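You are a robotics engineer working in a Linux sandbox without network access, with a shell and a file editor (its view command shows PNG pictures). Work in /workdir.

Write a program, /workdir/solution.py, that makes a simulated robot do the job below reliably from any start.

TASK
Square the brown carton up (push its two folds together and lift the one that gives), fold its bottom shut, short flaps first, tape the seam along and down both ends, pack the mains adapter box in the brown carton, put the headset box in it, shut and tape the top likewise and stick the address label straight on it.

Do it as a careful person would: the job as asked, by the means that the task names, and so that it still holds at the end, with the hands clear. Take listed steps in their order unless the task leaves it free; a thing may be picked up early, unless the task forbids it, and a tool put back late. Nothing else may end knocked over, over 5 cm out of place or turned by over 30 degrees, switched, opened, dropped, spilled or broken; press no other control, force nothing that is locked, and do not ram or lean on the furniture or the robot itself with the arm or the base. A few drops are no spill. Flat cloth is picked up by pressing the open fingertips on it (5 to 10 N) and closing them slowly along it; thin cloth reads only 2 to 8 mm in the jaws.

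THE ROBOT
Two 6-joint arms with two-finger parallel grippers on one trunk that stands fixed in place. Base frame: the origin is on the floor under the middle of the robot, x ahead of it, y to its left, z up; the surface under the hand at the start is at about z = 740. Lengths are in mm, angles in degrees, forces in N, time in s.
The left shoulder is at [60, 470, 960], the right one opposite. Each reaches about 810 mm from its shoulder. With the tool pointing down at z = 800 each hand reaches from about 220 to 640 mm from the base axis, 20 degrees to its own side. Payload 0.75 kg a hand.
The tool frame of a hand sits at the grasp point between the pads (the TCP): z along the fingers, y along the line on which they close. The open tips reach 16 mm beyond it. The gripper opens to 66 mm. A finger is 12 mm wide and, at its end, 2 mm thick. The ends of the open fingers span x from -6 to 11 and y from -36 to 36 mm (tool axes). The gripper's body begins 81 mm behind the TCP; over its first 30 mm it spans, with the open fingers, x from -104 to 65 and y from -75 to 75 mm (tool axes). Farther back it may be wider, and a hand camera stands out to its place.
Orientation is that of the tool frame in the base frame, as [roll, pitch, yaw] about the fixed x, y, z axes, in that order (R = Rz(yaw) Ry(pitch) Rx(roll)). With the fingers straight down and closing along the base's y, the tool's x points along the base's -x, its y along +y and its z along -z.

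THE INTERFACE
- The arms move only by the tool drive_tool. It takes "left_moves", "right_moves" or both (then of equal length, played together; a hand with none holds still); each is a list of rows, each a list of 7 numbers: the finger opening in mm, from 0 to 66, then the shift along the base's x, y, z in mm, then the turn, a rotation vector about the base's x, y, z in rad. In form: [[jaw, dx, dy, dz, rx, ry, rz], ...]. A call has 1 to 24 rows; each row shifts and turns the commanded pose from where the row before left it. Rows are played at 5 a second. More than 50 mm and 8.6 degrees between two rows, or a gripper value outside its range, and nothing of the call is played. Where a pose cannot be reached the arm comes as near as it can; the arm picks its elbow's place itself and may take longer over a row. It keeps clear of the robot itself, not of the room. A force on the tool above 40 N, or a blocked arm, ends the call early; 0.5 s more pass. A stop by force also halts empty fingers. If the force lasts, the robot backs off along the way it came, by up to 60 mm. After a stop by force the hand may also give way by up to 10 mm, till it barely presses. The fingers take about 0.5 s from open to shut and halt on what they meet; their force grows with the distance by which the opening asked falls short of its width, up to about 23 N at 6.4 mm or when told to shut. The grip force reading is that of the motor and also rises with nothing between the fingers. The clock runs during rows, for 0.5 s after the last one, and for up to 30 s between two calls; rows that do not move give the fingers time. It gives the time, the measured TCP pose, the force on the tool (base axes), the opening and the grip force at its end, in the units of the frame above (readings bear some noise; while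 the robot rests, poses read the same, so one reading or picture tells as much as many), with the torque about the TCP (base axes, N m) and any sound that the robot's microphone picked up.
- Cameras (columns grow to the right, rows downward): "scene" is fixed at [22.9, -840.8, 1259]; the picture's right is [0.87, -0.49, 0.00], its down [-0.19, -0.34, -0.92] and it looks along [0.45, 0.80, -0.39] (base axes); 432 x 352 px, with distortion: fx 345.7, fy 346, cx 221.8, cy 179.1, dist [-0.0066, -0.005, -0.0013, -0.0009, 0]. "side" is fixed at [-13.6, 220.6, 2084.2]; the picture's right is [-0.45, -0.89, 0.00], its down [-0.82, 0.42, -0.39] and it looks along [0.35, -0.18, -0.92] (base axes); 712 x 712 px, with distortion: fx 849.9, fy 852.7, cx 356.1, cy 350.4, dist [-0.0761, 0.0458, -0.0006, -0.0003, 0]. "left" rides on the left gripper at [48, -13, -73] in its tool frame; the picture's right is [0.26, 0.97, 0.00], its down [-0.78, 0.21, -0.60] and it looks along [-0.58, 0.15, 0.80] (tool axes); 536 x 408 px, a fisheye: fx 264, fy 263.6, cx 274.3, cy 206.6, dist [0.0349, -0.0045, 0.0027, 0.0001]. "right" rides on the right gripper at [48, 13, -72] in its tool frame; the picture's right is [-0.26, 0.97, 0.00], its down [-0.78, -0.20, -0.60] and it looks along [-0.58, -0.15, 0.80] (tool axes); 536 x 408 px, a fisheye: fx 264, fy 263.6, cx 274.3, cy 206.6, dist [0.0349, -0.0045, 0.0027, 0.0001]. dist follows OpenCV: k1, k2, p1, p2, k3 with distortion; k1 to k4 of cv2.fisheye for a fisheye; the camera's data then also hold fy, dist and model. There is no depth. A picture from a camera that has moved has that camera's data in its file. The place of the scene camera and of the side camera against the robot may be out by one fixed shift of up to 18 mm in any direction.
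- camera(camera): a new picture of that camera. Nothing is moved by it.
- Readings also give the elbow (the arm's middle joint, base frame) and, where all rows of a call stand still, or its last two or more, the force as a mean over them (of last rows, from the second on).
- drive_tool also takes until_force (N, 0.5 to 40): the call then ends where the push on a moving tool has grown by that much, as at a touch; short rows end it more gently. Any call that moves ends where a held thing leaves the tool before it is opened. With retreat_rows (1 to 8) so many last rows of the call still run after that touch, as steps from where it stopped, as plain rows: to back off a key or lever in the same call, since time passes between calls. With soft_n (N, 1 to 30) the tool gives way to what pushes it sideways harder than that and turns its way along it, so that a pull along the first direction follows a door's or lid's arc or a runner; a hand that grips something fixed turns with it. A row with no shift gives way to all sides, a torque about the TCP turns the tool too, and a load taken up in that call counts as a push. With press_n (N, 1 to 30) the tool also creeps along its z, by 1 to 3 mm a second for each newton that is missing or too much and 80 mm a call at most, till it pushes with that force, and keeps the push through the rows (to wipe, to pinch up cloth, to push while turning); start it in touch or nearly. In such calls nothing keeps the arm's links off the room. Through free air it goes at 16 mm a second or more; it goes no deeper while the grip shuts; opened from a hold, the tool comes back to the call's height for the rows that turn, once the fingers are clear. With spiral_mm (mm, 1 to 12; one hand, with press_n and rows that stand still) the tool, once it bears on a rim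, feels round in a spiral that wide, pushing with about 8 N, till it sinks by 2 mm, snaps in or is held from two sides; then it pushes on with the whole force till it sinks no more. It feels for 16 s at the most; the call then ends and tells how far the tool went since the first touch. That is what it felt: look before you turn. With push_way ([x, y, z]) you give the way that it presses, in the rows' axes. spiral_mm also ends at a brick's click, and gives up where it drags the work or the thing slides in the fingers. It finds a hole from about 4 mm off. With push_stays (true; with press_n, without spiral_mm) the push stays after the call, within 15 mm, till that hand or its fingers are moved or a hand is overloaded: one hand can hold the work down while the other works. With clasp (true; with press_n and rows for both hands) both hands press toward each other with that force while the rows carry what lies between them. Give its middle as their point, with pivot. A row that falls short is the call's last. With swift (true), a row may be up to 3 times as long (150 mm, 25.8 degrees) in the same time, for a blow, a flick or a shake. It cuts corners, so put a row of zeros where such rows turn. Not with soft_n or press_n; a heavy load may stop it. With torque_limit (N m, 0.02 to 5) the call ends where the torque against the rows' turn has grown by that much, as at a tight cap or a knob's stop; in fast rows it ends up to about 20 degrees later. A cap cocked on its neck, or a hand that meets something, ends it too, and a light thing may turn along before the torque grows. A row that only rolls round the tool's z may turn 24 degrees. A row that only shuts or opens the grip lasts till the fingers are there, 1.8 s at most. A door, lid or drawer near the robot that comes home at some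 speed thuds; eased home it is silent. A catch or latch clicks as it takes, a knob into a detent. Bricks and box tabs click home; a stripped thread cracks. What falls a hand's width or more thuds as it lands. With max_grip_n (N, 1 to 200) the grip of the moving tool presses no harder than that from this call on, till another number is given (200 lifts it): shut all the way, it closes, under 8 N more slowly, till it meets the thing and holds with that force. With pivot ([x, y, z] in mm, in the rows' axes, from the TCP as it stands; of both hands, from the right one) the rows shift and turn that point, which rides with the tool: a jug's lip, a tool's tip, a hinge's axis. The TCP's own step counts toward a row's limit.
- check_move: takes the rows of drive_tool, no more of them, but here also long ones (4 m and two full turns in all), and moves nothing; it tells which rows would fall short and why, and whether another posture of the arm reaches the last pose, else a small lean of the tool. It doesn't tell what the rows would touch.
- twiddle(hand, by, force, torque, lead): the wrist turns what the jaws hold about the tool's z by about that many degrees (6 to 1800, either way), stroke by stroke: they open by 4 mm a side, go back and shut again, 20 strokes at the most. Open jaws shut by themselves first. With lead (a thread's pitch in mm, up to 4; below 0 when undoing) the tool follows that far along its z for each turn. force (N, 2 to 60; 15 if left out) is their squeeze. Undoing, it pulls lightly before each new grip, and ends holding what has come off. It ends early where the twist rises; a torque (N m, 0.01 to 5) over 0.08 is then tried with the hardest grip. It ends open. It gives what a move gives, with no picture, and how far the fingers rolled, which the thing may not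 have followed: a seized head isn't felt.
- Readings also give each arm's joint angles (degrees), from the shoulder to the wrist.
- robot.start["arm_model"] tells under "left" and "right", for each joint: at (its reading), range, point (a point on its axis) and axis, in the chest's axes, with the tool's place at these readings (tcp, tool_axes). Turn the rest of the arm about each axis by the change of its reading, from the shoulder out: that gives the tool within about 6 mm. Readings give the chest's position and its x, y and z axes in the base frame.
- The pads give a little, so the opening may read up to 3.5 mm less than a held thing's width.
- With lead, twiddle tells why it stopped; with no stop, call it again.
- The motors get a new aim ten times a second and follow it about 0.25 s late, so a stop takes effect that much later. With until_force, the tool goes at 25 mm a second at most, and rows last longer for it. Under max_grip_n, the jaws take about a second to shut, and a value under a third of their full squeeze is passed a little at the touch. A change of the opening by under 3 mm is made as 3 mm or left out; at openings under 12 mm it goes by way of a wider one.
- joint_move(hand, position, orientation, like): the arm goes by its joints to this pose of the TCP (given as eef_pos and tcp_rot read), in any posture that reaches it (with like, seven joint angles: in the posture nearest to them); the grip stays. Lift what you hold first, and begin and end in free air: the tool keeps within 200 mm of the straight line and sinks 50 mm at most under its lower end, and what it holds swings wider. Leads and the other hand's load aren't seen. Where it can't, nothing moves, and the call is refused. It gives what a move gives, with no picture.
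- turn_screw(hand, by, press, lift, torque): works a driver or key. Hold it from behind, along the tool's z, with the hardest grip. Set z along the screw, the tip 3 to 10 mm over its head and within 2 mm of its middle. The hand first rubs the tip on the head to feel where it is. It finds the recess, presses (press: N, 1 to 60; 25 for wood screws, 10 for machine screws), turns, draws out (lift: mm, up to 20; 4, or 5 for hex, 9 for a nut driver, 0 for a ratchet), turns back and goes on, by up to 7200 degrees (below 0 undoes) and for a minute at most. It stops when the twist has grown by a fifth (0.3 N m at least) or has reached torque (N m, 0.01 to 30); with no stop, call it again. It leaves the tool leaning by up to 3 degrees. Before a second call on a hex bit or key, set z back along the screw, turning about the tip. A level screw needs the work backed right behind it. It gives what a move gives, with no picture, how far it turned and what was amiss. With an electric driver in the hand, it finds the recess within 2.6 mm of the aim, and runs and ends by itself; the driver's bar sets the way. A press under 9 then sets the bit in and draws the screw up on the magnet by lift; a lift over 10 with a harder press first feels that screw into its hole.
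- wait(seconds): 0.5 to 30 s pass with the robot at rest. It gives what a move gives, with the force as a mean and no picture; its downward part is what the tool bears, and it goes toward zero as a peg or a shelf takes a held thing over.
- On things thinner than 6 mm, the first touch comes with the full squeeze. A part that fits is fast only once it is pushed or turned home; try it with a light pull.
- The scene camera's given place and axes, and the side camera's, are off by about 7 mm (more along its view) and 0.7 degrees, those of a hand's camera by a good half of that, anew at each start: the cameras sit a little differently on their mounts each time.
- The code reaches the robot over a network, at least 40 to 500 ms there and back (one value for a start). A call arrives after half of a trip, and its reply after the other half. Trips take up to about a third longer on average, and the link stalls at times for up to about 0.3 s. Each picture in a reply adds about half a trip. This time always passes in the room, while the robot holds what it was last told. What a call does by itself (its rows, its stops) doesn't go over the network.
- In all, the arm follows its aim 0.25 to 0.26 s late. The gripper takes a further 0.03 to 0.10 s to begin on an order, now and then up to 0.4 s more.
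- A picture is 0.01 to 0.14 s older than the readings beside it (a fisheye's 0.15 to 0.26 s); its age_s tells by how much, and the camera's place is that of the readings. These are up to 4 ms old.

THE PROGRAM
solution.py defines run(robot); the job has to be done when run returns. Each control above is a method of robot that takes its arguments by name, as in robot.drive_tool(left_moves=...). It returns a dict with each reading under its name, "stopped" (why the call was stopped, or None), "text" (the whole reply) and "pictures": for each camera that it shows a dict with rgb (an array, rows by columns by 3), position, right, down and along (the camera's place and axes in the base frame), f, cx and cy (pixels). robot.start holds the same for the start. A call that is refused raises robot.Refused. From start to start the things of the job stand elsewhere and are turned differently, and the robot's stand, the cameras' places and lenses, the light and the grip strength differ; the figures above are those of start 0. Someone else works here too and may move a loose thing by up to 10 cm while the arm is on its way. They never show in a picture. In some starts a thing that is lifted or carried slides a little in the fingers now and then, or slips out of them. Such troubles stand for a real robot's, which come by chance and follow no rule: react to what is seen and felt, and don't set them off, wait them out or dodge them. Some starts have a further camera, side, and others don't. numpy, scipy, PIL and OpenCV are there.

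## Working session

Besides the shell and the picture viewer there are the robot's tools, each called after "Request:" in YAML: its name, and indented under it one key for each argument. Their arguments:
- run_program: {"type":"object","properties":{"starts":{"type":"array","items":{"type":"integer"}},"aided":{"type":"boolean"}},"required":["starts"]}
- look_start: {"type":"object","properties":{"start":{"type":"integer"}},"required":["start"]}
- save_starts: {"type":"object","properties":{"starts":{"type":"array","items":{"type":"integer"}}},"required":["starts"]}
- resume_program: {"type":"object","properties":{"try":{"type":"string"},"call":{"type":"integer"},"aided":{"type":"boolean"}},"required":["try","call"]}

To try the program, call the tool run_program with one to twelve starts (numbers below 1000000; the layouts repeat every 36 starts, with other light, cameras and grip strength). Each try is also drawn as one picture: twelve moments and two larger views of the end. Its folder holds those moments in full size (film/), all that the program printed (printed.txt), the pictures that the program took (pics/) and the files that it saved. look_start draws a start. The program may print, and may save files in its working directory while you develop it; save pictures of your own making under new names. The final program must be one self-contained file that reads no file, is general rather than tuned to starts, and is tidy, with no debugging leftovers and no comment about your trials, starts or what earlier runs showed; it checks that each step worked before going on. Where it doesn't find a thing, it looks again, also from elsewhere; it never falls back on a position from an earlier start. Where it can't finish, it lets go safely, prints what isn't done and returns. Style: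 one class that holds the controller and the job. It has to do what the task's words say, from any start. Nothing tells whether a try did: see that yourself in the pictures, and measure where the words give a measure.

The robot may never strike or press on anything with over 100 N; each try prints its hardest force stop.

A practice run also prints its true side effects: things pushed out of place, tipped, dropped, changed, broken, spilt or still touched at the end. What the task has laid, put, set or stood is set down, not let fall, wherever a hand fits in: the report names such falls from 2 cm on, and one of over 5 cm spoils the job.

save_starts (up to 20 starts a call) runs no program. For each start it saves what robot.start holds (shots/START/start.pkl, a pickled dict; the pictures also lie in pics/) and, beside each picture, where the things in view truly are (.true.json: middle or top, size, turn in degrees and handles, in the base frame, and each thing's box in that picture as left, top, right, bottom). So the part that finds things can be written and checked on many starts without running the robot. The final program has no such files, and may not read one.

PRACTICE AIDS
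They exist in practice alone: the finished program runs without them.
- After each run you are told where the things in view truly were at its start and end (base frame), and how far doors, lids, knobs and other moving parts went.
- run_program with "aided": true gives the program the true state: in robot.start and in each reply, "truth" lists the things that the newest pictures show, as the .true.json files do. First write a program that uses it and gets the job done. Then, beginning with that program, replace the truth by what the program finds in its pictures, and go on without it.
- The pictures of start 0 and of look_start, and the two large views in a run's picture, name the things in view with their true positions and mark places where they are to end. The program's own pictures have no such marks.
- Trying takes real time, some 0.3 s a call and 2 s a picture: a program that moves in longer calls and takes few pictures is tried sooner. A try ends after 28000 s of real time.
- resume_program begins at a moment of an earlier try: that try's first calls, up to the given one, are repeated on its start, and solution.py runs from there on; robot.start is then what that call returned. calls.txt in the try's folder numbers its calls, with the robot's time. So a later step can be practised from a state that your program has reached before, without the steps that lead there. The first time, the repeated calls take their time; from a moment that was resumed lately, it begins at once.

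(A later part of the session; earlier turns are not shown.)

Request:
run_program:
  starts: [107,74,72,93,103,95,78,86,130,140,141,142]
  aided: true

```text
start 107: the program ran to its end; ended at 324 s after 201 calls; force stops 4, the hardest at 40 N; side effects: mo carton back bottom is still touched; mo carton front bottom is still touched; picture: runs/090_start107/film.png
truly, at the start (base frame, mm): brown carton middle [280.0, -78.0, 742.0], turned -63.0 degrees; mains adapter box middle [240.0, 166.0, 758.0], turned 102.0 degrees; brown carton inside top [240.0, -98.0, 818.0], turned -63.0 degrees; headset box middle [332.0, 241.0, 756.0], turned -96.0 degrees; address label middle [426.0, 222.0, 815.0], turned -81.0 degrees; brown carton front top flap middle [359.0, -37.0, 742.0], turned to 0.0 degrees (shut 90.0, open 0.0); brown carton left top flap middle [339.0, -8.0, 748.0], turned to 0.0 degrees (shut 90.0, open 0.0); brown carton left wall middle [264.0, -47.0, 748.0], turned to 2.0 degrees (shut 90.0, open 0.0); brown carton back wall middle [349.0, -211.0, 751.0], turned to 178.0 degrees (shut 90.0, open 0.0); brown carton back top flap middle [428.0, -170.0, 751.0], turned to 0.0 degrees (shut 90.0, open 0.0); brown carton front bottom flap middle [201.0, -119.0, 742.0], turned to 0.0 degrees (shut 90.0, open 0.0); brown carton left bottom flap middle [188.0, -86.0, 748.0], turned to 0.0 degrees (shut 90.0, open 0.0); brown carton back bottom flap middle [270.0, -252.0, 751.0], turned to 0.0 degrees (shut 90.0, open 0.0); label feeder middle [452.0, 226.0, 777.0], turned -81.0 degrees; leaflet middle [672.0, -54.0, 873.0], turned -87.0 degrees; blue tape gun middle [361.0, -417.0, 769.0], turned 9.0 degrees
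truly, at the end (base frame, mm): brown carton middle [343.0, -140.0, 866.0], turned -42.0 degrees; mains adapter box middle [360.0, 346.0, 758.0], turned -47.0 degrees; brown carton inside top [394.0, -83.0, 911.0], turned -42.0 degrees; headset box middle [259.0, 351.0, 756.0], turned -90.0 degrees; address label middle [426.0, 222.0, 815.0], turned -81.0 degrees; brown carton left bottom flap middle [334.0, -31.0, 937.0], turned to 50.4 degrees (shut 90.0, open 0.0); brown carton back bottom flap middle [450.0, -31.0, 955.0], turned to 0.4 degrees (shut 90.0, open 0.0); brown carton front bottom flap middle [343.0, -140.0, 955.0], turned to 0.8 degrees (shut 90.0, open 0.0); brown carton right bottom flap middle [456.0, -137.0, 932.0], turned to 60.8 degrees (shut 90.0, open 0.0); brown carton back wall middle [450.0, -30.0, 866.0], turned to 92.7 degrees (shut 90.0, open 0.0); brown carton left wall middle [313.0, -11.0, 866.0], turned to 87.3 degrees (shut 90.0, open 0.0); brown carton right wall middle [480.0, -160.0, 866.0], turned to 87.3 degrees (shut 90.0, open 0.0); brown carton left top flap middle [313.0, -10.0, 781.0], turned to 0.0 degrees (shut 90.0, open 0.0); brown carton back top flap middle [449.0, -32.0, 778.0], turned to 3.9 degrees (shut 90.0, open 0.0); brown carton front top flap middle [340.0, -143.0, 778.0], turned to -5.7 degrees (shut 90.0, open 0.0); brown carton right top flap middle [480.0, -160.0, 781.0], turned to -0.0 degrees (shut 90.0, open 0.0)
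truly, parts that move: brown carton front top flap turns from 90 (shut) to 0 (open) degrees: 0 at the start, -7 to 0.5 on the way, -5.7 at the end; brown carton left top flap turns from 90 (shut) to 0 (open) degrees: 0 at the start, 0 to 0 on the way, 0 at the end; brown carton left wall turns from 90 (shut) to 0 (open) degrees: 2 at the start, 2 to 131.4 on the way, 87.3 at the end; brown carton back wall turns from 90 (shut) to 0 (open) degrees: 178 at the start, 48.6 to 178 on the way, 92.7 at the end; brown carton back top flap turns from 90 (shut) to 0 (open) degrees: 0 at the start, 0 to 6.1 on the way, 3.9 at the end; brown carton front bottom flap turns from 90 (shut) to 0 (open) degrees: 0 at the start, -1.6 to 5.9 on the way, 0.8 at the end; brown carton left bottom flap turns from 90 (shut) to 0 (open) degrees: 0 at the start, -0.4 to 101.4 on the way, 50.4 at the end; brown carton back bottom flap turns from 90 (shut) to 0 (open) degrees: 0 at the start, 0 to 6.5 on the way, 0.4 at the end
FAIL shut and tape the bottom RuntimeError('a move was cut short (stopped in row 11 (right hand): the force on the tool passed its limit at 40 N (the 
FAIL shut and tape the bottom RuntimeError('a move was cut short (stopped in row 8 (right hand): the force on the tool passed its limit at 40 N (the r
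FAIL shut and tape the bottom RuntimeError('a move was cut short (stopped in row 11 (right hand): the force on the tool passed its limit at 40 N (the 
FAIL shut and tape the bottom RuntimeError('a move was cut short (stopped in row 11 (right hand): the force on the tool passed its limit at 40 N (the 
given up

start 74: the program ran to its end; ended at 1364 s after 790 calls; force stops 0; side effects: none; picture: runs/090_start74/film.png
truly, at the start (base frame, mm): brown carton middle [318.0, -258.0, 742.0], turned -81.0 degrees; mains adapter box middle [375.0, 17.0, 758.0], turned -13.0 degrees; brown carton inside top [274.0, -265.0, 818.0], turned -81.0 degrees; headset box middle [279.0, 167.0, 756.0], turned 136.0 degrees; address label middle [496.0, 68.0, 815.0], turned -108.0 degrees; brown carton back wall middle [342.0, -406.0, 751.0], turned to 178.0 degrees (shut 90.0, open 0.0); label feeder middle [521.0, 60.0, 777.0], turned -108.0 degrees; brown carton back bottom flap middle [255.0, -421.0, 751.0], turned to 0.0 degrees (shut 90.0, open 0.0); brown carton back top flap middle [430.0, -392.0, 751.0], turned to 0.0 degrees (shut 90.0, open 0.0); brown carton left wall middle [312.0, -224.0, 748.0], turned to 2.0 degrees (shut 90.0, open 0.0); brown carton front bottom flap middle [230.0, -273.0, 742.0], turned to 0.0 degrees (shut 90.0, open 0.0); brown carton front top flap middle [406.0, -244.0, 742.0], turned to 0.0 degrees (shut 90.0, open 0.0); brown carton left bottom flap middle [229.0, -237.0, 748.0], turned to 0.0 degrees (shut 90.0, open 0.0); brown carton left top flap middle [396.0, -210.0, 748.0], turned to 0.0 degrees (shut 90.0, open 0.0); blue tape gun middle [404.0, -627.0, 769.0], turned -10.0 degrees; leaflet middle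 [701.0, -319.0, 873.0], turned -85.0 degrees
truly, at the end (base frame, mm): brown carton middle [410.0, -42.0, 792.0], turned -42.0 degrees; mains adapter box middle [389.0, -132.0, 765.0], turned -42.0 degrees; address label middle [322.0, -112.0, 845.0], turned -132.0 degrees; brown carton back top flap middle [328.0, -124.0, 843.0], turned to 90.1 degrees (shut 90.0, open 0.0); brown carton right top flap middle [412.0, -146.0, 839.0], turned to 89.8 degrees (shut 90.0, open 0.0); brown carton back wall middle [302.0, -152.0, 792.0], turned to 87.9 degrees (shut 90.0, open 0.0); brown carton right wall middle [439.0, -173.0, 792.0], turned to 92.1 degrees (shut 90.0, open 0.0); brown carton front top flap middle [384.0, -71.0, 843.0], turned to 90.1 degrees (shut 90.0, open 0.0); brown carton left top flap middle [301.0, -49.0, 839.0], turned to 89.8 degrees (shut 90.0, open 0.0); brown carton left wall middle [273.0, -22.0, 792.0], turned to 92.1 degrees (shut 90.0, open 0.0); label feeder middle [521.0, 60.0, 777.0], turned -108.0 degrees; leaflet middle [701.0, -319.0, 873.0], turned -85.0 degrees
truly, parts that move: brown carton back wall turns from 90 (shut) to 0 (open) degrees: 178 at the start, 49.2 to 178 on the way, 87.9 at the end; brown carton back bottom flap turns from 90 (shut) to 0 (open) degrees: 0 at the start, 0 to 90.3 on the way, 90 at the end; brown carton back top flap turns from 90 (shut) to 0 (open) degrees: 0 at the start, -17.1 to 90.3 on the way, 90.1 at the end; brown carton left wall turns from 90 (shut) to 0 (open) degrees: 2 at the start, 2 to 130.9 on the way, 92.1 at the end; brown carton front bottom flap turns from 90 (shut) to 0 (open) degrees: 0 at the start, -5 to 90.3 on the way, 90 at the end; brown carton front top flap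 turns from 90 (shut) to 0 (open) degrees: 0 at the start, -10.9 to 90.3 on the way, 90.1 at the end; brown carton left bottom flap turns from 90 (shut) to 0 (open) degrees: 0 at the start, -0.1 to 102.9 on the way, 89.7 at the end; brown carton left top flap turns from 90 (shut) to 0 (open) degrees: 0 at the start, 0 to 105.2 on the way, 89.8 at the end
FAIL shut and tape the bottom RuntimeError('the tape does not run along the seam and down both ends')
FAIL shut and tape the bottom RuntimeError('the tape does not run along the seam and down both ends')
FAIL shut and tape the top RuntimeError('a move was cut short (stopped in row 15 (right hand): the held thing left the tool; the commanded pose is 
The job is done.

start 72: the program ran to its end; ended at 262 s after 186 calls; force stops 4, the hardest at 40 N; side effects: mo carton back bottom is still touched; mo carton front bottom is still touched; picture: runs/090_start72/film.png
truly, at the start (base frame, mm): brown carton middle [471.0, -62.0, 742.0], turned -88.0 degrees; mains adapter box middle [308.0, 115.0, 758.0], turned 91.0 degrees; brown carton inside top [427.0, -63.0, 818.0], turned -88.0 degrees; headset box middle [404.0, 240.0, 756.0], turned 153.0 degrees; address label middle [583.0, 140.0, 815.0], turned -76.0 degrees; brown carton front bottom flap middle [383.0, -65.0, 742.0], turned to 0.0 degrees (shut 90.0, open 0.0); brown carton left bottom flap middle [385.0, -30.0, 748.0], turned to 0.0 degrees (shut 90.0, open 0.0); brown carton back bottom flap middle [389.0, -215.0, 751.0], turned to 0.0 degrees (shut 90.0, open 0.0); brown carton right bottom flap middle [394.0, -250.0, 744.0], turned to -0.0 degrees (shut 90.0, open 0.0); brown carton left wall middle [470.0, -27.0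, 748.0], turned to 2.0 degrees (shut 90.0, open 0.0); brown carton back wall middle [478.0, -211.0, 751.0], turned to 178.0 degrees (shut 90.0, open 0.0); label feeder middle [608.0, 146.0, 777.0], turned -76.0 degrees; brown carton right wall middle [479.0, -247.0, 744.0], turned to 2.0 degrees (shut 90.0, open 0.0); brown carton left top flap middle [555.0, -23.0, 748.0], turned to 0.0 degrees (shut 90.0, open 0.0); brown carton front top flap middle [560.0, -58.0, 742.0], turned to 0.0 degrees (shut 90.0, open 0.0); brown carton back top flap middle [566.0, -208.0, 751.0], turned to 0.0 degrees (shut 90.0, open 0.0)
truly, at the end (base frame, mm): brown carton middle [318.0, -148.0, 866.0], turned -50.0 degrees; mains adapter box middle [299.0, 305.0, 758.0], turned 178.0 degrees; brown carton inside top [376.0, -98.0, 911.0], turned -50.0 degrees; headset box middle [404.0, 240.0, 756.0], turned 153.0 degrees; address label middle [583.0, 140.0, 815.0], turned -76.0 degrees; brown carton left bottom flap middle [325.0, -39.0, 934.0], turned to 56.5 degrees (shut 90.0, open 0.0); brown carton front bottom flap middle [319.0, -147.0, 955.0], turned to 2.6 degrees (shut 90.0, open 0.0); brown carton back bottom flap middle [434.0, -54.0, 955.0], turned to 7.0 degrees (shut 90.0, open 0.0); brown carton left wall middle [305.0, -14.0, 866.0], turned to 88.5 degrees (shut 90.0, open 0.0); brown carton right bottom flap middle [426.0, -156.0, 920.0], turned to 79.3 degrees (shut 90.0, open 0.0); brown carton back wall middle [437.0, -51.0, 866.0], turned to 91.5 degrees (shut 90.0, open 0.0); brown carton right wall middle [450.0, -185.0, 866.0], turned to 88.5 degrees (shut 90.0, open 0.0); brown carton left top flap middle [305.0, -14.0, 781.0], turned to 0.0 degrees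 (shut 90.0, open 0.0); brown carton front top flap middle [315.0, -150.0, 778.0], turned to -5.4 degrees (shut 90.0, open 0.0); brown carton back top flap middle [435.0, -53.0, 778.0], turned to 4.1 degrees (shut 90.0, open 0.0); brown carton right top flap middle [450.0, -186.0, 781.0], turned to -1.3 degrees (shut 90.0, open 0.0)
truly, parts that move: brown carton front bottom flap turns from 90 (shut) to 0 (open) degrees: 0 at the start, 0 to 6.5 on the way, 2.6 at the end; brown carton left bottom flap turns from 90 (shut) to 0 (open) degrees: 0 at the start, 0 to 104.1 on the way, 56.5 at the end; brown carton back bottom flap turns from 90 (shut) to 0 (open) degrees: 0 at the start, 0 to 7 on the way, 7 at the end; brown carton right bottom flap turns from 90 (shut) to 0 (open) degrees: -0 at the start, -0.3 to 105.5 on the way, 79.3 at the end; brown carton left wall turns from 90 (shut) to 0 (open) degrees: 2 at the start, 2 to 135 on the way, 88.5 at the end; brown carton back wall turns from 90 (shut) to 0 (open) degrees: 178 at the start, 45 to 178 on the way, 91.5 at the end; brown carton right wall turns from 90 (shut) to 0 (open) degrees: 2 at the start, 2 to 135 on the way, 88.5 at the end; brown carton left top flap turns from 90 (shut) to 0 (open) degrees: 0 at the start, 0 to 0 on the way, 0 at the end
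FAIL shut and tape the bottom RuntimeError('a move was cut short (stopped in row 11 (right hand): the force on the tool passed its limit at 40 N (the 
FAIL shut and tape the bottom RuntimeError('a move was cut short (stopped in row 11 (right hand): the force on the tool passed its limit at 40 N (the 
FAIL shut and tape the bottom RuntimeError('a move was cut short (stopped in row 11 (right hand): the force on the tool passed its limit at 40 N (the 
FAIL shut and tape the bottom RuntimeError('a move was cut short (stopped in row 8 (right hand): the force on the tool passed its limit at 40 N (the r
given up

start 93: the program ran to its end; ended at 348 s after 199 calls; force stops 3, the hardest at 40 N; side effects: mo carton back bottom is still touched; mo carton front bottom is still touched; mo carton right bottom is still touched; picture: runs/090_start93/film.png
truly, at the start (base frame, mm): brown carton middle [332.0, -115.0, 742.0], turned -52.0 degrees; mains adapter box middle [267.0, 100.0, 758.0], turned 13.0 degrees; brown carton inside top [297.0, -142.0, 818.0], turned -52.0 degrees; headset box middle [315.0, 214.0, 756.0], turned 143.0 degrees; address label middle [446.0, 229.0, 815.0], turned -109.0 degrees; brown carton back wall middle [425.0, -232.0, 751.0], turned to 178.0 degrees (shut 90.0, open 0.0); brown carton right wall middle [447.0, -260.0, 744.0], turned to 2.0 degrees (shut 90.0, open 0.0); brown carton back bottom flap middle [355.0, -287.0, 751.0], turned to 0.0 degrees (shut 90.0, open 0.0); brown carton back top flap middle [495.0, -177.0, 751.0], turned to 0.0 degrees (shut 90.0, open 0.0); brown carton right bottom flap middle [380.0, -312.0, 744.0], turned to -0.0 degrees (shut 90.0, open 0.0); brown carton right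 top flap middle [513.0, -207.0, 744.0], turned to -0.0 degrees (shut 90.0, open 0.0); brown carton front bottom flap middle [262.0, -170.0, 742.0], turned to 0.0 degrees (shut 90.0, open 0.0); brown carton left wall middle [310.0, -87.0, 748.0], turned to 2.0 degrees (shut 90.0, open 0.0); brown carton front top flap middle [401.0, -59.0, 742.0], turned to 0.0 degrees (shut 90.0, open 0.0); brown carton left bottom flap middle [243.0, -140.0, 748.0], turned to 0.0 degrees (shut 90.0, open 0.0); brown carton left top flap middle [377.0, -34.0, 748.0], turned to 0.0 degrees (shut 90.0, open 0.0)
truly, at the end (base frame, mm): brown carton middle [352.0, -163.0, 866.0], turned -43.0 degrees; mains adapter box middle [323.0, 325.0, 758.0], turned 178.0 degrees; brown carton inside top [404.0, -107.0, 911.0], turned -43.0 degrees; headset box middle [601.0, 304.0, 756.0], turned 86.0 degrees; address label middle [446.0, 229.0, 815.0], turned -109.0 degrees; brown carton left bottom flap middle [348.0, -56.0, 931.0], turned to 61.7 degrees (shut 90.0, open 0.0); brown carton front bottom flap middle [353.0, -162.0, 954.0], turned to 3.4 degrees (shut 90.0, open 0.0); brown carton back bottom flap middle [455.0, -57.0, 955.0], turned to 8.2 degrees (shut 90.0, open 0.0); brown carton left wall middle [324.0, -32.0, 866.0], turned to 88.6 degrees (shut 90.0, open 0.0); brown carton right bottom flap middle [460.0, -159.0, 920.0], turned to 78.8 degrees (shut 90.0, open 0.0); brown carton back wall middle [459.0, -53.0, 866.0], turned to 91.3 degrees (shut 90.0, open 0.0); brown carton right wall middle [488.0, -184.0, 866.0], turned to 88.7 degrees (shut 90.0, open 0.0); brown carton left top flap middle [324.0, -31.0, 781.0], turned to 0.0 degrees (shut 90.0, open 0.0);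 brown carton front top flap middle [348.0, -167.0, 777.0], turned to -8.9 degrees (shut 90.0, open 0.0); brown carton back top flap middle [459.0, -53.0, 778.0], turned to 1.4 degrees (shut 90.0, open 0.0); brown carton right top flap middle [488.0, -184.0, 781.0], turned to -1.0 degrees (shut 90.0, open 0.0)
truly, parts that move: brown carton back wall turns from 90 (shut) to 0 (open) degrees: 178 at the start, 45 to 178 on the way, 91.3 at the end; brown carton right wall turns from 90 (shut) to 0 (open) degrees: 2 at the start, 2 to 135 on the way, 88.7 at the end; brown carton back bottom flap turns from 90 (shut) to 0 (open) degrees: 0 at the start, 0 to 8.2 on the way, 8.2 at the end; brown carton back top flap turns from 90 (shut) to 0 (open) degrees: 0 at the start, -0.2 to 5.3 on the way, 1.4 at the end; brown carton right bottom flap turns from 90 (shut) to 0 (open) degrees: -0 at the start, -0 to 105.9 on the way, 78.8 at the end; brown carton right top flap turns from 90 (shut) to 0 (open) degrees: -0 at the start, -1.1 to -0 on the way, -1 at the end; brown carton front bottom flap turns from 90 (shut) to 0 (open) degrees: 0 at the start, 0 to 7.3 on the way, 3.4 at the end; brown carton left wall turns from 90 (shut) to 0 (open) degrees: 2 at the start, 2 to 135 on the way, 88.6 at the end
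FAIL shut and tape the bottom RuntimeError('a move was cut short (stopped in row 11 (right hand): the force on the tool passed its limit at 40 N (the 
FAIL shut and tape the bottom RuntimeError('a move was cut short (stopped in row 11 (right hand): the force on the tool passed its limit at 40 N (the 
FAIL shut and tape the bottom RuntimeError('a move was cut short (stopped in row 11 (right hand): the force on the tool passed its limit at 40 N (the 
FAIL shut and tape the bottom RuntimeError('a long flap is jammed')
given up

start 103: the program ran to its end; ended at 1321 s after 805 calls; force stops 0; side effects: none; picture: runs/090_start103/film.png
truly, at the start (base frame, mm): brown carton middle [470.0, -58.0, 742.0], turned -83.0 degrees; mains adapter box middle [414.0, 166.0, 758.0], turned 102.0 degrees; brown carton inside top [426.0, -63.0, 818.0], turned -83.0 degrees; headset box middle [563.0, 151.0, 756.0], turned 61.0 degrees; address label middle [690.0, 247.0, 815.0], turned -77.0 degrees; brown carton left bottom flap middle [382.0, -33.0, 748.0], turned to 0.0 degrees (shut 90.0, open 0.0); brown carton front bottom flap middle [382.0, -68.0, 742.0], turned to 0.0 degrees (shut 90.0, open 0.0); brown carton back bottom flap middle [400.0, -217.0, 751.0], turned to 0.0 degrees (shut 90.0, open 0.0); brown carton left wall middle [466.0, -23.0, 748.0], turned to 2.0 degrees (shut 90.0, open 0.0); brown carton right bottom flap middle [408.0, -251.0, 744.0], turned to -0.0 degrees (shut 90.0, open 0.0); brown carton back wall middle [488.0, -207.0, 751.0], turned to 178.0 degrees (shut 90.0, open 0.0); label feeder middle [716.0, 253.0, 777.0], turned -77.0 degrees; brown carton right wall middle [492.0, -242.0, 744.0], turned to 2.0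 degrees (shut 90.0, open 0.0); brown carton left top flap middle [551.0, -13.0, 748.0], turned to 0.0 degrees (shut 90.0, open 0.0); brown carton front top flap middle [559.0, -47.0, 742.0], turned to 0.0 degrees (shut 90.0, open 0.0); brown carton back top flap middle [576.0, -196.0, 751.0], turned to 0.0 degrees (shut 90.0, open 0.0)
truly, at the end (base frame, mm): brown carton middle [511.0, -42.0, 792.0], turned -42.0 degrees; address label middle [690.0, 247.0, 815.0], turned -77.0 degrees; brown carton right top flap middle [513.0, -146.0, 839.0], turned to 90.0 degrees (shut 90.0, open 0.0); brown carton left top flap middle [402.0, -48.0, 839.0], turned to 90.0 degrees (shut 90.0, open 0.0); brown carton left wall middle [375.0, -22.0, 792.0], turned to 91.9 degrees (shut 90.0, open 0.0); brown carton right wall middle [540.0, -172.0, 792.0], turned to 91.9 degrees (shut 90.0, open 0.0); blue tape gun middle [554.0, -449.0, 769.0], turned 31.0 degrees; brown carton back top flap middle [429.0, -124.0, 843.0], turned to 90.1 degrees (shut 90.0, open 0.0); brown carton front top flap middle [485.0, -70.0, 843.0], turned to 90.3 degrees (shut 90.0, open 0.0); brown carton back wall middle [404.0, -152.0, 792.0], turned to 88.1 degrees (shut 90.0, open 0.0); burnt heater middle [606.0, -669.0, 783.0], turned -90.0 degrees
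truly, parts that move: brown carton left bottom flap turns from 90 (shut) to 0 (open) degrees: 0 at the start, -6 to 102.1 on the way, 89.7 at the end; brown carton front bottom flap turns from 90 (shut) to 0 (open) degrees: 0 at the start, -8.1 to 90.3 on the way, 90 at the end; brown carton back bottom flap turns from 90 (shut) to 0 (open) degrees: 0 at the start, -1.5 to 90.3 on the way, 90 at the end; brown carton left wall turns from 90 (shut) to 0 (open) degrees: 2 at the start, 2 to 132.9 on the way, 91.9 at the end; brown carton right bottom flap turns from 90 (shut) to 0 (open) degrees: -0 at the start, -0 to 105.3 on the way, 89.7 at the end; brown carton back wall turns from 90 (shut) to 0 (open) degrees: 178 at the start, 47.1 to 178 on the way, 88.1 at the end; brown carton right wall turns from 90 (shut) to 0 (open) degrees: 2 at the start, 2 to 132.9 on the way, 91.9 at the end; brown carton left top flap turns from 90 (shut) to 0 (open) degrees: 0 at the start, 0 to 102.1 on the way, 90 at the end
FAIL shut and tape the top RuntimeError('the tape does not run along the seam and down both ends')
FAIL shut and tape the top RuntimeError('the tape does not run along the seam and down both ends')
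FAIL shut and tape the top RuntimeError('the tape does not run along the seam and down both ends')
FAIL shut and tape the top RuntimeError('the tape does not run along the seam and down both ends')
given up

start 95: the program ran to its end; ended at 435 s after 268 calls; force stops 3, the hardest at 40 N; side effects: mo carton back bottom is still touched; mo carton front bottom is still touched; picture: runs/090_start95/film.png
truly, at the start (base frame, mm): brown carton middle [365.0, -171.0, 742.0], turned -50.0 degrees; mains adapter box middle [310.0, 62.0, 758.0], turned 65.0 degrees; brown carton inside top [331.0, -199.0, 818.0], turned -50.0 degrees; headset box middle [433.0, 92.0, 756.0], turned 99.0 degrees; address label middle [547.0, 19.0, 815.0], turned -88.0 degrees; brown carton back wall middle [462.0, -285.0, 751.0], turned to 178.0 degrees (shut 90.0, open 0.0); brown carton back bottom flap middle [394.0, -342.0, 751.0], turned to 0.0 degrees (shut 90.0, open 0.0); brown carton right wall middle [485.0, -312.0, 744.0], turned to 2.0 degrees (shut 90.0, open 0.0); brown carton right bottom flap middle [420.0, -367.0, 744.0], turned to -0.0 degrees (shut 90.0, open 0.0); brown carton back top flap middle [530.0, -228.0, 751.0], turned to 0.0 degrees (shut 90.0, open 0.0); brown carton right top flap middle [549.0, -257.0, 744.0], turned to -0.0 degrees (shut 90.0, open 0.0); brown carton front bottom flap middle [297.0, -228.0, 742.0], turned to 0.0 degrees (shut 90.0, open 0.0); brown carton left wall middle [343.0, -144.0, 748.0], turned to 2.0 degrees (shut 90.0, open 0.0); brown carton left bottom flap middle [278.0, -198.0, 748.0], turned to 0.0 degrees (shut 90.0, open 0.0); brown carton front top flap middle [433.0, -113.0, 742.0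], turned to 0.0 degrees (shut 90.0, open 0.0); brown carton left top flap middle [407.0, -89.0, 748.0], turned to 0.0 degrees (shut 90.0, open 0.0)
truly, at the end (base frame, mm): brown carton middle [336.0, -163.0, 866.0], turned -43.0 degrees; mains adapter box middle [467.0, 210.0, 758.0], turned 90.0 degrees; brown carton inside top [389.0, -107.0, 911.0], turned -43.0 degrees; headset box middle [549.0, 172.0, 756.0], turned 64.0 degrees; address label middle [547.0, 19.0, 815.0], turned -88.0 degrees; brown carton left bottom flap middle [330.0, -50.0, 936.0], turned to 53.9 degrees (shut 90.0, open 0.0); brown carton front bottom flap middle [339.0, -160.0, 955.0], turned to 5.6 degrees (shut 90.0, open 0.0); brown carton back bottom flap middle [439.0, -51.0, 955.0], turned to 2.7 degrees (shut 90.0, open 0.0); brown carton left wall middle [307.0, -29.0, 866.0], turned to 90.8 degrees (shut 90.0, open 0.0); brown carton right bottom flap middle [443.0, -158.0, 925.0], turned to 71.4 degrees (shut 90.0, open 0.0); brown carton back wall middle [440.0, -49.0, 866.0], turned to 89.2 degrees (shut 90.0, open 0.0); brown carton right wall middle [470.0, -183.0, 866.0], turned to 90.8 degrees (shut 90.0, open 0.0); brown carton left top flap middle [307.0, -30.0, 781.0], turned to -0.0 degrees (shut 90.0, open 0.0); brown carton back top flap middle [437.0, -53.0, 778.0], turned to 6.2 degrees (shut 90.0, open 0.0); brown carton front top flap middle [335.0, -164.0, 778.0], turned to -3.1 degrees (shut 90.0, open 0.0); brown carton right top flap middle [470.0, -183.0, 781.0], turned to -0.6 degrees (shut 90.0, open 0.0)
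truly, parts that move: brown carton back wall turns from 90 (shut) to 0 (open) degrees: 178 at the start, 45 to 178 on the way, 89.2 at the end; brown carton back bottom flap turns from 90 (shut) to 0 (open) degrees: 0 at the start, 0 to 2.7 on the way, 2.7 at the end; brown carton right wall turns from 90 (shut) to 0 (open) degrees: 2 at the start, 2 to 135 on the way, 90.8 at the end; brown carton right bottom flap turns from 90 (shut) to 0 (open) degrees: -0 at the start, -0.4 to 105.6 on the way, 71.4 at the end; brown carton back top flap turns from 90 (shut) to 0 (open) degrees: 0 at the start, 0 to 7.3 on the way, 6.2 at the end; brown carton right top flap turns from 90 (shut) to 0 (open) degrees: -0 at the start, -0.7 to 0.1 on the way, -0.6 at the end; brown carton front bottom flap turns from 90 (shut) to 0 (open) degrees: 0 at the start, 0 to 6.9 on the way, 5.6 at the end; brown carton left wall turns from 90 (shut) to 0 (open) degrees: 2 at the start, 2 to 135 on the way, 90.8 at the end
FAIL open the carton RuntimeError('the walls have not parted')
FAIL shut and tape the bottom RuntimeError('a move was cut short (stopped in row 11 (right hand): the force on the tool passed its limit at 40 N (the 
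FAIL shut and tape the bottom RuntimeError('a move was cut short (stopped in row 10 (right hand): the force on the tool passed its limit at 40 N (the 
FAIL shut and tape the bottom RuntimeError('a move was cut short (stopped in row 11 (right hand): the force on the tool passed its limit at 40 N (the 
given up

start 78: the program ran to its end; ended at 581 s after 306 calls; force stops 3, the hardest at 44 N; side effects: mo carton back bottom is still touched; mo carton front bottom is still touched; picture: runs/090_start78/film.png
truly, at the start (base frame, mm): brown carton middle [446.0, -60.0, 742.0], turned -84.0 degrees; mains adapter box middle [310.0, 222.0, 758.0], turned -129.0 degrees; brown carton inside top [401.0, -65.0, 818.0], turned -84.0 degrees; headset box middle [339.0, 109.0, 756.0], turned 15.0 degrees; address label middle [471.0, 153.0, 815.0], turned -108.0 degrees; label feeder middle [495.0, 145.0, 777.0], turned -108.0 degrees; brown carton left bottom flap middle [358.0, -34.0, 748.0], turned to 0.0 degrees (shut 90.0, open 0.0); brown carton front bottom flap middle [357.0, -69.0, 742.0], turned to 0.0 degrees (shut 90.0, open 0.0); brown carton left wall middle [442.0, -26.0, 748.0], turned to 2.0 degrees (shut 90.0, open 0.0); brown carton back bottom flap middle [372.0, -218.0, 751.0], turned to 0.0 degrees (shut 90.0, open 0.0); brown carton back wall middle [460.0, -210.0, 751.0], turned to 178.0 degrees (shut 90.0, open 0.0); brown carton left top flap middle [527.0, -17.0, 748.0], turned to 0.0 degrees (shut 90.0, open 0.0); brown carton front top flap middle [534.0, -52.0, 742.0], turned to 0.0 degrees (shut 90.0, open 0.0); brown carton back top flap middle [549.0, -201.0, 751.0], turned to 0.0 degrees (shut 90.0, open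 0.0); blue tape gun middle [372.0, -422.0, 769.0], turned 10.0 degrees; leaflet middle [745.0, -6.0, 873.0], turned -96.0 degrees
truly, at the end (base frame, mm): brown carton middle [295.0, -147.0, 866.0], turned -45.0 degrees; mains adapter box middle [359.0, 322.0, 758.0], turned -47.0 degrees; brown carton inside top [349.0, -93.0, 911.0], turned -45.0 degrees; headset box middle [263.0, 299.0, 756.0], turned -47.0 degrees; address label middle [471.0, 153.0, 815.0], turned -108.0 degrees; brown carton left bottom flap middle [293.0, -38.0, 936.0], turned to 52.2 degrees (shut 90.0, open 0.0); brown carton back bottom flap middle [407.0, -43.0, 955.0], turned to 1.3 degrees (shut 90.0, open 0.0); brown carton front bottom flap middle [295.0, -147.0, 955.0], turned to 0.7 degrees (shut 90.0, open 0.0); brown carton right bottom flap middle [408.0, -150.0, 933.0], turned to 58.7 degrees (shut 90.0, open 0.0); brown carton back wall middle [408.0, -43.0, 867.0], turned to 92.3 degrees (shut 90.0, open 0.0); brown carton left wall middle [273.0, -15.0, 866.0], turned to 87.7 degrees (shut 90.0, open 0.0); brown carton right wall middle [430.0, -174.0, 866.0], turned to 87.7 degrees (shut 90.0, open 0.0); brown carton left top flap middle [273.0, -15.0, 781.0], turned to -0.3 degrees (shut 90.0, open 0.0); brown carton back top flap middle [408.0, -43.0, 778.0], turned to 0.1 degrees (shut 90.0, open 0.0); brown carton front top flap middle [292.0, -150.0, 778.0], turned to -6.1 degrees (shut 90.0, open 0.0); brown carton right top flap middle [430.0, -174.0, 781.0], turned to -0.1 degrees (shut 90.0, open 0.0)
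truly, parts that move: brown carton left bottom flap turns from 90 (shut) to 0 (open) degrees: 0 at the start, -1.1 to 104.4 on the way, 52.2 at the end; brown carton front bottom flap turns from 90 (shut) to 0 (open) degrees: 0 at the start, -1.5 to 1.1 on the way, 0.7 at the end; brown carton left wall turns from 90 (shut) to 0 (open) degrees: 2 at the start, 2 to 135 on the way, 87.7 at the end; brown carton back bottom flap turns from 90 (shut) to 0 (open) degrees: 0 at the start, 0 to 1.3 on the way, 1.3 at the end; brown carton back wall turns from 90 (shut) to 0 (open) degrees: 178 at the start, 45 to 178 on the way, 92.3 at the end; brown carton left top flap turns from 90 (shut) to 0 (open) degrees: 0 at the start, -0.3 to 0.1 on the way, -0.3 at the end; brown carton front top flap turns from 90 (shut) to 0 (open) degrees: 0 at the start, -6.3 to 0.3 on the way, -6.1 at the end; brown carton back top flap turns from 90 (shut) to 0 (open) degrees: 0 at the start, -0.6 to 4.1 on the way, 0.1 at the end
FAIL open the carton RuntimeError('a move was cut short (stopped in row 6 (right hand): the force on the tool passed its limit at 44 N (the r
FAIL open the carton RuntimeError('the walls have not parted')
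FAIL shut and tape the bottom RuntimeError('a move was cut short (stopped in row 10 (right hand): the force on the tool passed its limit at 40 N (the 
FAIL shut and tape the bottom RuntimeError('a move was cut short (stopped in row 11 (right hand): the force on the tool passed its limit at 40 N (the 
given up

start 86: the program ran to its end; ended at 410 s after 233 calls; force stops 4, the hardest at 40 N; side effects: mo carton back bottom is still touched; mo carton front bottom is still touched; mo carton right bottom is still touched; picture: runs/090_start86/film.png
truly, at the start (base frame, mm): brown carton middle [335.0, -227.0, 742.0], turned -102.0 degrees; mains adapter box middle [387.0, 124.0, 758.0], turned -84.0 degrees; brown carton inside top [292.0, -218.0, 818.0], turned -102.0 degrees; headset box middle [270.0, 43.0, 756.0], turned 168.0 degrees; address label middle [494.0, -21.0, 815.0], turned -104.0 degrees; brown carton back top flap middle [391.0, -392.0, 751.0], turned to 0.0 degrees (shut 90.0, open 0.0); brown carton front top flap middle [422.0, -246.0, 742.0], turned to 0.0 degrees (shut 90.0, open 0.0); brown carton left top flap middle [426.0, -211.0, 748.0], turned to 0.0 degrees (shut 90.0, open 0.0); label feeder middle [519.0, -28.0, 777.0], turned -104.0 degrees; brown carton back wall middle [304.0, -374.0, 751.0], turned to 178.0 degrees (shut 90.0, open 0.0); brown carton left wall middle [343.0, -193.0, 748.0], turned to 2.0 degrees (shut 90.0, open 0.0); leaflet middle [740.0, -379.0, 873.0], turned -98.0 degrees; brown carton left bottom flap middle [260.0, -176.0, 748.0], turned to 0.0 degrees (shut 90.0, open 0.0); brown carton back bottom flap middle [218.0, -356.0, 751.0], turned to 0.0 degrees (shut 90.0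, open 0.0); brown carton front bottom flap middle [249.0, -209.0, 742.0], turned to 0.0 degrees (shut 90.0, open 0.0); blue tape gun middle [393.0, -618.0, 769.0], turned -15.0 degrees
truly, at the end (base frame, mm): brown carton middle [297.0, -185.0, 866.0], turned -52.0 degrees; mains adapter box middle [483.0, 207.0, 758.0], turned -90.0 degrees; brown carton inside top [357.0, -138.0, 911.0], turned -52.0 degrees; headset box middle [583.0, 212.0, 756.0], turned -92.0 degrees; address label middle [494.0, -21.0, 815.0], turned -104.0 degrees; brown carton left bottom flap middle [306.0, -75.0, 937.0], turned to 51.0 degrees (shut 90.0, open 0.0); brown carton back bottom flap middle [418.0, -93.0, 955.0], turned to 1.4 degrees (shut 90.0, open 0.0); brown carton front bottom flap middle [298.0, -185.0, 955.0], turned to 1.7 degrees (shut 90.0, open 0.0); brown carton right bottom flap middle [407.0, -200.0, 931.0], turned to 62.0 degrees (shut 90.0, open 0.0); brown carton back wall middle [419.0, -93.0, 866.0], turned to 91.5 degrees (shut 90.0, open 0.0); brown carton left wall middle [289.0, -51.0, 866.0], turned to 88.5 degrees (shut 90.0, open 0.0); brown carton right wall middle [428.0, -227.0, 866.0], turned to 88.5 degrees (shut 90.0, open 0.0); brown carton left top flap middle [289.0, -51.0, 781.0], turned to -0.1 degrees (shut 90.0, open 0.0); brown carton back top flap middle [419.0, -93.0, 778.0], turned to 1.3 degrees (shut 90.0, open 0.0); brown carton front top flap middle [294.0, -187.0, 778.0], turned to -5.0 degrees (shut 90.0, open 0.0); brown carton right top flap middle [428.0, -227.0, 781.0], turned to -1.2 degrees (shut 90.0, open 0.0)
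truly, parts that move: brown carton back top flap turns from 90 (shut) to 0 (open) degrees: 0 at the start, 0 to 3.9 on the way, 1.3 at the end; brown carton front top flap turns from 90 (shut) to 0 (open) degrees: 0 at the start, -5.2 to 0.7 on the way, -5 at the end; brown carton left top flap turns from 90 (shut) to 0 (open) degrees: 0 at the start, -0.1 to 0 on the way, -0.1 at the end; brown carton back wall turns from 90 (shut) to 0 (open) degrees: 178 at the start, 45 to 178 on the way, 91.5 at the end; brown carton left wall turns from 90 (shut) to 0 (open) degrees: 2 at the start, 2 to 135 on the way, 88.5 at the end; brown carton left bottom flap turns from 90 (shut) to 0 (open) degrees: 0 at the start, -1.2 to 101.6 on the way, 51 at the end; brown carton back bottom flap turns from 90 (shut) to 0 (open) degrees: 0 at the start, 0 to 1.7 on the way, 1.4 at the end; brown carton front bottom flap turns from 90 (shut) to 0 (open) degrees: 0 at the start, 0 to 2.3 on the way, 1.7 at the end
FAIL shut and tape the bottom RuntimeError('a move was cut short (stopped in row 10 (right hand): the force on the tool passed its limit at 40 N (the 
FAIL shut and tape the bottom RuntimeError('a move was cut short (stopped in row 10 (right hand): the force on the tool passed its limit at 40 N (the 
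FAIL shut and tape the bottom RuntimeError('a move was cut short (stopped in row 10 (right hand): the force on the tool passed its limit at 40 N (the 
FAIL shut and tape the bottom RuntimeError('a move was cut short (stopped in row 10 (right hand): the force on the tool passed its limit at 40 N (the 
given up

start 130: the program ran to its end; ended at 206 s after 117 calls; force stops 0; side effects: mo adapter was dropped, not set down; picture: runs/090_start130/film.png
truly, at the start (base frame, mm): brown carton middle [394.0, -227.0, 742.0], turned -75.0 degrees; mains adapter box middle [349.0, 101.0, 758.0], turned 153.0 degrees; brown carton inside top [351.0, -238.0, 818.0], turned -75.0 degrees; headset box middle [454.0, -26.0, 756.0], turned -113.0 degrees; address label middle [570.0, 36.0, 815.0], turned -80.0 degrees; brown carton back wall middle [432.0, -372.0, 751.0], turned to 178.0 degrees (shut 90.0, open 0.0); brown carton right wall middle [442.0, -406.0, 744.0], turned to 2.0 degrees (shut 90.0, open 0.0); brown carton back top flap middle [518.0, -349.0, 751.0], turned to 0.0 degrees (shut 90.0, open 0.0); brown carton back bottom flap middle [347.0, -395.0, 751.0], turned to 0.0 degrees (shut 90.0, open 0.0); brown carton right bottom flap middle [359.0, -427.0, 744.0], turned to -0.0 degrees (shut 90.0, open 0.0); brown carton left wall middle [384.0, -193.0, 748.0], turned to 2.0 degrees (shut 90.0, open 0.0); brown carton front top flap middle [479.0, -204.0, 742.0], turned to 0.0 degrees (shut 90.0, open 0.0); brown carton front bottom flap middle [308.0, -250.0, 742.0], turned to 0.0 degrees (shut 90.0, open 0.0); blue tape gun middle [492.0, -560.0, 769.0], turned 24.0 degrees; brown carton left top flap middle [467.0, -171.0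, 748.0], turned to 0.0 degrees (shut 90.0, open 0.0); brown carton left bottom flap middle [302.0, -215.0, 748.0], turned to 0.0 degrees (shut 90.0, open 0.0)
truly, at the end (base frame, mm): brown carton middle [394.0, -227.0, 742.0], turned -75.0 degrees; mains adapter box middle [170.0, 117.0, 64.0], turned -1.0 degrees; brown carton inside top [351.0, -238.0, 818.0], turned -75.0 degrees; headset box middle [454.0, -26.0, 756.0], turned -113.0 degrees; address label middle [570.0, 36.0, 815.0], turned -80.0 degrees; brown carton back bottom flap middle [347.0, -395.0, 751.0], turned to 0.0 degrees (shut 90.0, open 0.0); brown carton right bottom flap middle [359.0, -427.0, 744.0], turned to -0.0 degrees (shut 90.0, open 0.0); brown carton front bottom flap middle [308.0, -250.0, 742.0], turned to 0.0 degrees (shut 90.0, open 0.0); brown carton back wall middle [432.0, -372.0, 751.0], turned to 178.0 degrees (shut 90.0, open 0.0); brown carton left bottom flap middle [302.0, -215.0, 748.0], turned to 0.0 degrees (shut 90.0, open 0.0); contact bar middle [423.0, 680.0, 760.0], turned -90.0 degrees; brown carton right wall middle [442.0, -406.0, 744.0], turned to 2.0 degrees (shut 90.0, open 0.0); kit board middle [491.0, 615.0, 749.0], turned -90.0 degrees; booster board middle [488.0, 680.0, 762.0], turned -90.0 degrees; brown carton left wall middle [384.0, -193.0, 748.0], turned to 2.0 degrees (shut 90.0, open 0.0); port lid middle [553.0, 680.0, 760.0], turned -90.0 degrees
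truly, parts that move: brown carton back wall turns from 90 (shut) to 0 (open) degrees: 178 at the start, 178 to 178 on the way, 178 at the end; brown carton right wall turns from 90 (shut) to 0 (open) degrees: 2 at the start, 2 to 2 on the way, 2 at the end; brown carton back top flap turns from 90 (shut) to 0 (open) degrees: 0 at the start, 0 to 0 on the way, 0 at the end; brown carton back bottom flap turns from 90 (shut) to 0 (open) degrees: 0 at the start, 0 to 0 on the way, 0 at the end; brown carton right bottom flap turns from 90 (shut) to 0 (open) degrees: -0 at the start, -0 to -0 on the way, -0 at the end; brown carton left wall turns from 90 (shut) to 0 (open) degrees: 2 at the start, 2 to 2 on the way, 2 at the end; brown carton front top flap turns from 90 (shut) to 0 (open) degrees: 0 at the start, 0 to 0 on the way, 0 at the end; brown carton front bottom flap turns from 90 (shut) to 0 (open) degrees: 0 at the start, 0 to 0 on the way, 0 at the end
FAIL make room RuntimeError('a move was cut short (stopped in row 6 (left hand): the held thing left the tool; the commanded pose is no
FAIL make room RuntimeError('the mains adapter box is not to be seen')
FAIL make room RuntimeError('the mains adapter box is not to be seen')
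FAIL make room RuntimeError('the mains adapter box is not to be seen')
given up

start 140: the program ran to its end; ended at 350 s after 211 calls; force stops 4, the hardest at 48 N; side effects: mo carton back bottom is still touched; mo carton front bottom is still touched; picture: runs/090_start140/film.png
truly, at the start (base frame, mm): brown carton middle [475.0, -34.0, 742.0], turned -136.0 degrees; mains adapter box middle [359.0, 309.0, 758.0], turned 146.0 degrees; brown carton inside top [444.0, -2.0, 818.0], turned -136.0 degrees; headset box middle [400.0, 183.0, 756.0], turned 143.0 degrees; address label middle [521.0, 241.0, 815.0], turned -74.0 degrees; brown carton back bottom flap middle [306.0, -74.0, 751.0], turned to 0.0 degrees (shut 90.0, open 0.0); brown carton back wall middle [368.0, -138.0, 751.0], turned to 178.0 degrees (shut 90.0, open 0.0); brown carton right bottom flap middle [284.0, -102.0, 744.0], turned to -0.0 degrees (shut 90.0, open 0.0); brown carton front bottom flap middle [413.0, 30.0, 742.0], turned to 0.0 degrees (shut 90.0, open 0.0); brown carton left bottom flap middle [441.0, 52.0, 748.0], turned to 0.0 degrees (shut 90.0, open 0.0); brown carton back top flap middle [430.0, -202.0, 751.0], turned to 0.0 degrees (shut 90.0, open 0.0); brown carton left wall middle [501.0, -9.0, 748.0], turned to 2.0 degrees (shut 90.0, open 0.0); brown carton front top flap middle [537.0, -97.0, 742.0], turned to 0.0 degrees (shut 90.0, open 0.0); brown carton left top flap middle [560.0, -70.0, 748.0], turned to 0.0 degrees (shut 90.0, open 0.0); label feeder middle [546.0, 248.0, 777.0], turned -74.0 degrees; blue tape gun middle [516.0, -366.0, 769.0], turned 8.0 degrees
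truly, at the end (base frame, mm): brown carton middle [323.0, -137.0, 866.0], turned -39.0 degrees; mains adapter box middle [359.0, 309.0, 758.0], turned 146.0 degrees; brown carton inside top [371.0, -78.0, 911.0], turned -39.0 degrees; headset box middle [461.0, 360.0, 756.0], turned 85.0 degrees; address label middle [521.0, 241.0, 815.0], turned -74.0 degrees; brown carton left bottom flap middle [309.0, -29.0, 937.0], turned to 52.3 degrees (shut 90.0, open 0.0); brown carton back bottom flap middle [424.0, -22.0, 955.0], turned to 0.7 degrees (shut 90.0, open 0.0); brown carton front bottom flap middle [323.0, -137.0, 955.0], turned to 1.0 degrees (shut 90.0, open 0.0); brown carton right bottom flap middle [433.0, -127.0, 926.0], turned to 70.0 degrees (shut 90.0, open 0.0); brown carton back wall middle [424.0, -22.0, 866.0], turned to 92.5 degrees (shut 90.0, open 0.0); brown carton left wall middle [287.0, -9.0, 866.0], turned to 87.5 degrees (shut 90.0, open 0.0); brown carton right wall middle [460.0, -150.0, 866.0], turned to 87.5 degrees (shut 90.0, open 0.0); brown carton back top flap middle [424.0, -22.0, 778.0], turned to 0.6 degrees (shut 90.0, open 0.0); brown carton left top flap middle [287.0, -9.0, 781.0], turned to 0.0 degrees (shut 90.0, open 0.0); brown carton front top flap middle [321.0, -139.0, 778.0], turned to -4.4 degrees (shut 90.0, open 0.0); brown carton right top flap middle [461.0, -150.0, 781.0], turned to -0.5 degrees (shut 90.0, open 0.0)
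truly, parts that move: brown carton back bottom flap turns from 90 (shut) to 0 (open) degrees: 0 at the start, 0 to 0.7 on the way, 0.7 at the end; brown carton back wall turns from 90 (shut) to 0 (open) degrees: 178 at the start, 59.9 to 178 on the way, 92.5 at the end; brown carton right bottom flap turns from 90 (shut) to 0 (open) degrees: -0 at the start, -0 to 106.2 on the way, 70 at the end; brown carton front bottom flap turns from 90 (shut) to 0 (open) degrees: 0 at the start, -3.1 to 1 on the way, 1 at the end; brown carton left bottom flap turns from 90 (shut) to 0 (open) degrees: 0 at the start, -0.3 to 104.6 on the way, 52.3 at the end; brown carton back top flap turns from 90 (shut) to 0 (open) degrees: 0 at the start, 0 to 1.1 on the way, 0.6 at the end; brown carton left wall turns from 90 (shut) to 0 (open) degrees: 2 at the start, 2 to 120.1 on the way, 87.5 at the end; brown carton front top flap turns from 90 (shut) to 0 (open) degrees: 0 at the start, -4.9 to 0.4 on the way, -4.4 at the end
FAIL open the carton RuntimeError('a move was cut short (stopped in row 6 (right hand): the force on the tool passed its limit at 48 N (the r
FAIL shut and tape the bottom RuntimeError('a move was cut short (stopped in row 11 (right hand): the force on the tool passed its limit at 40 N (the 
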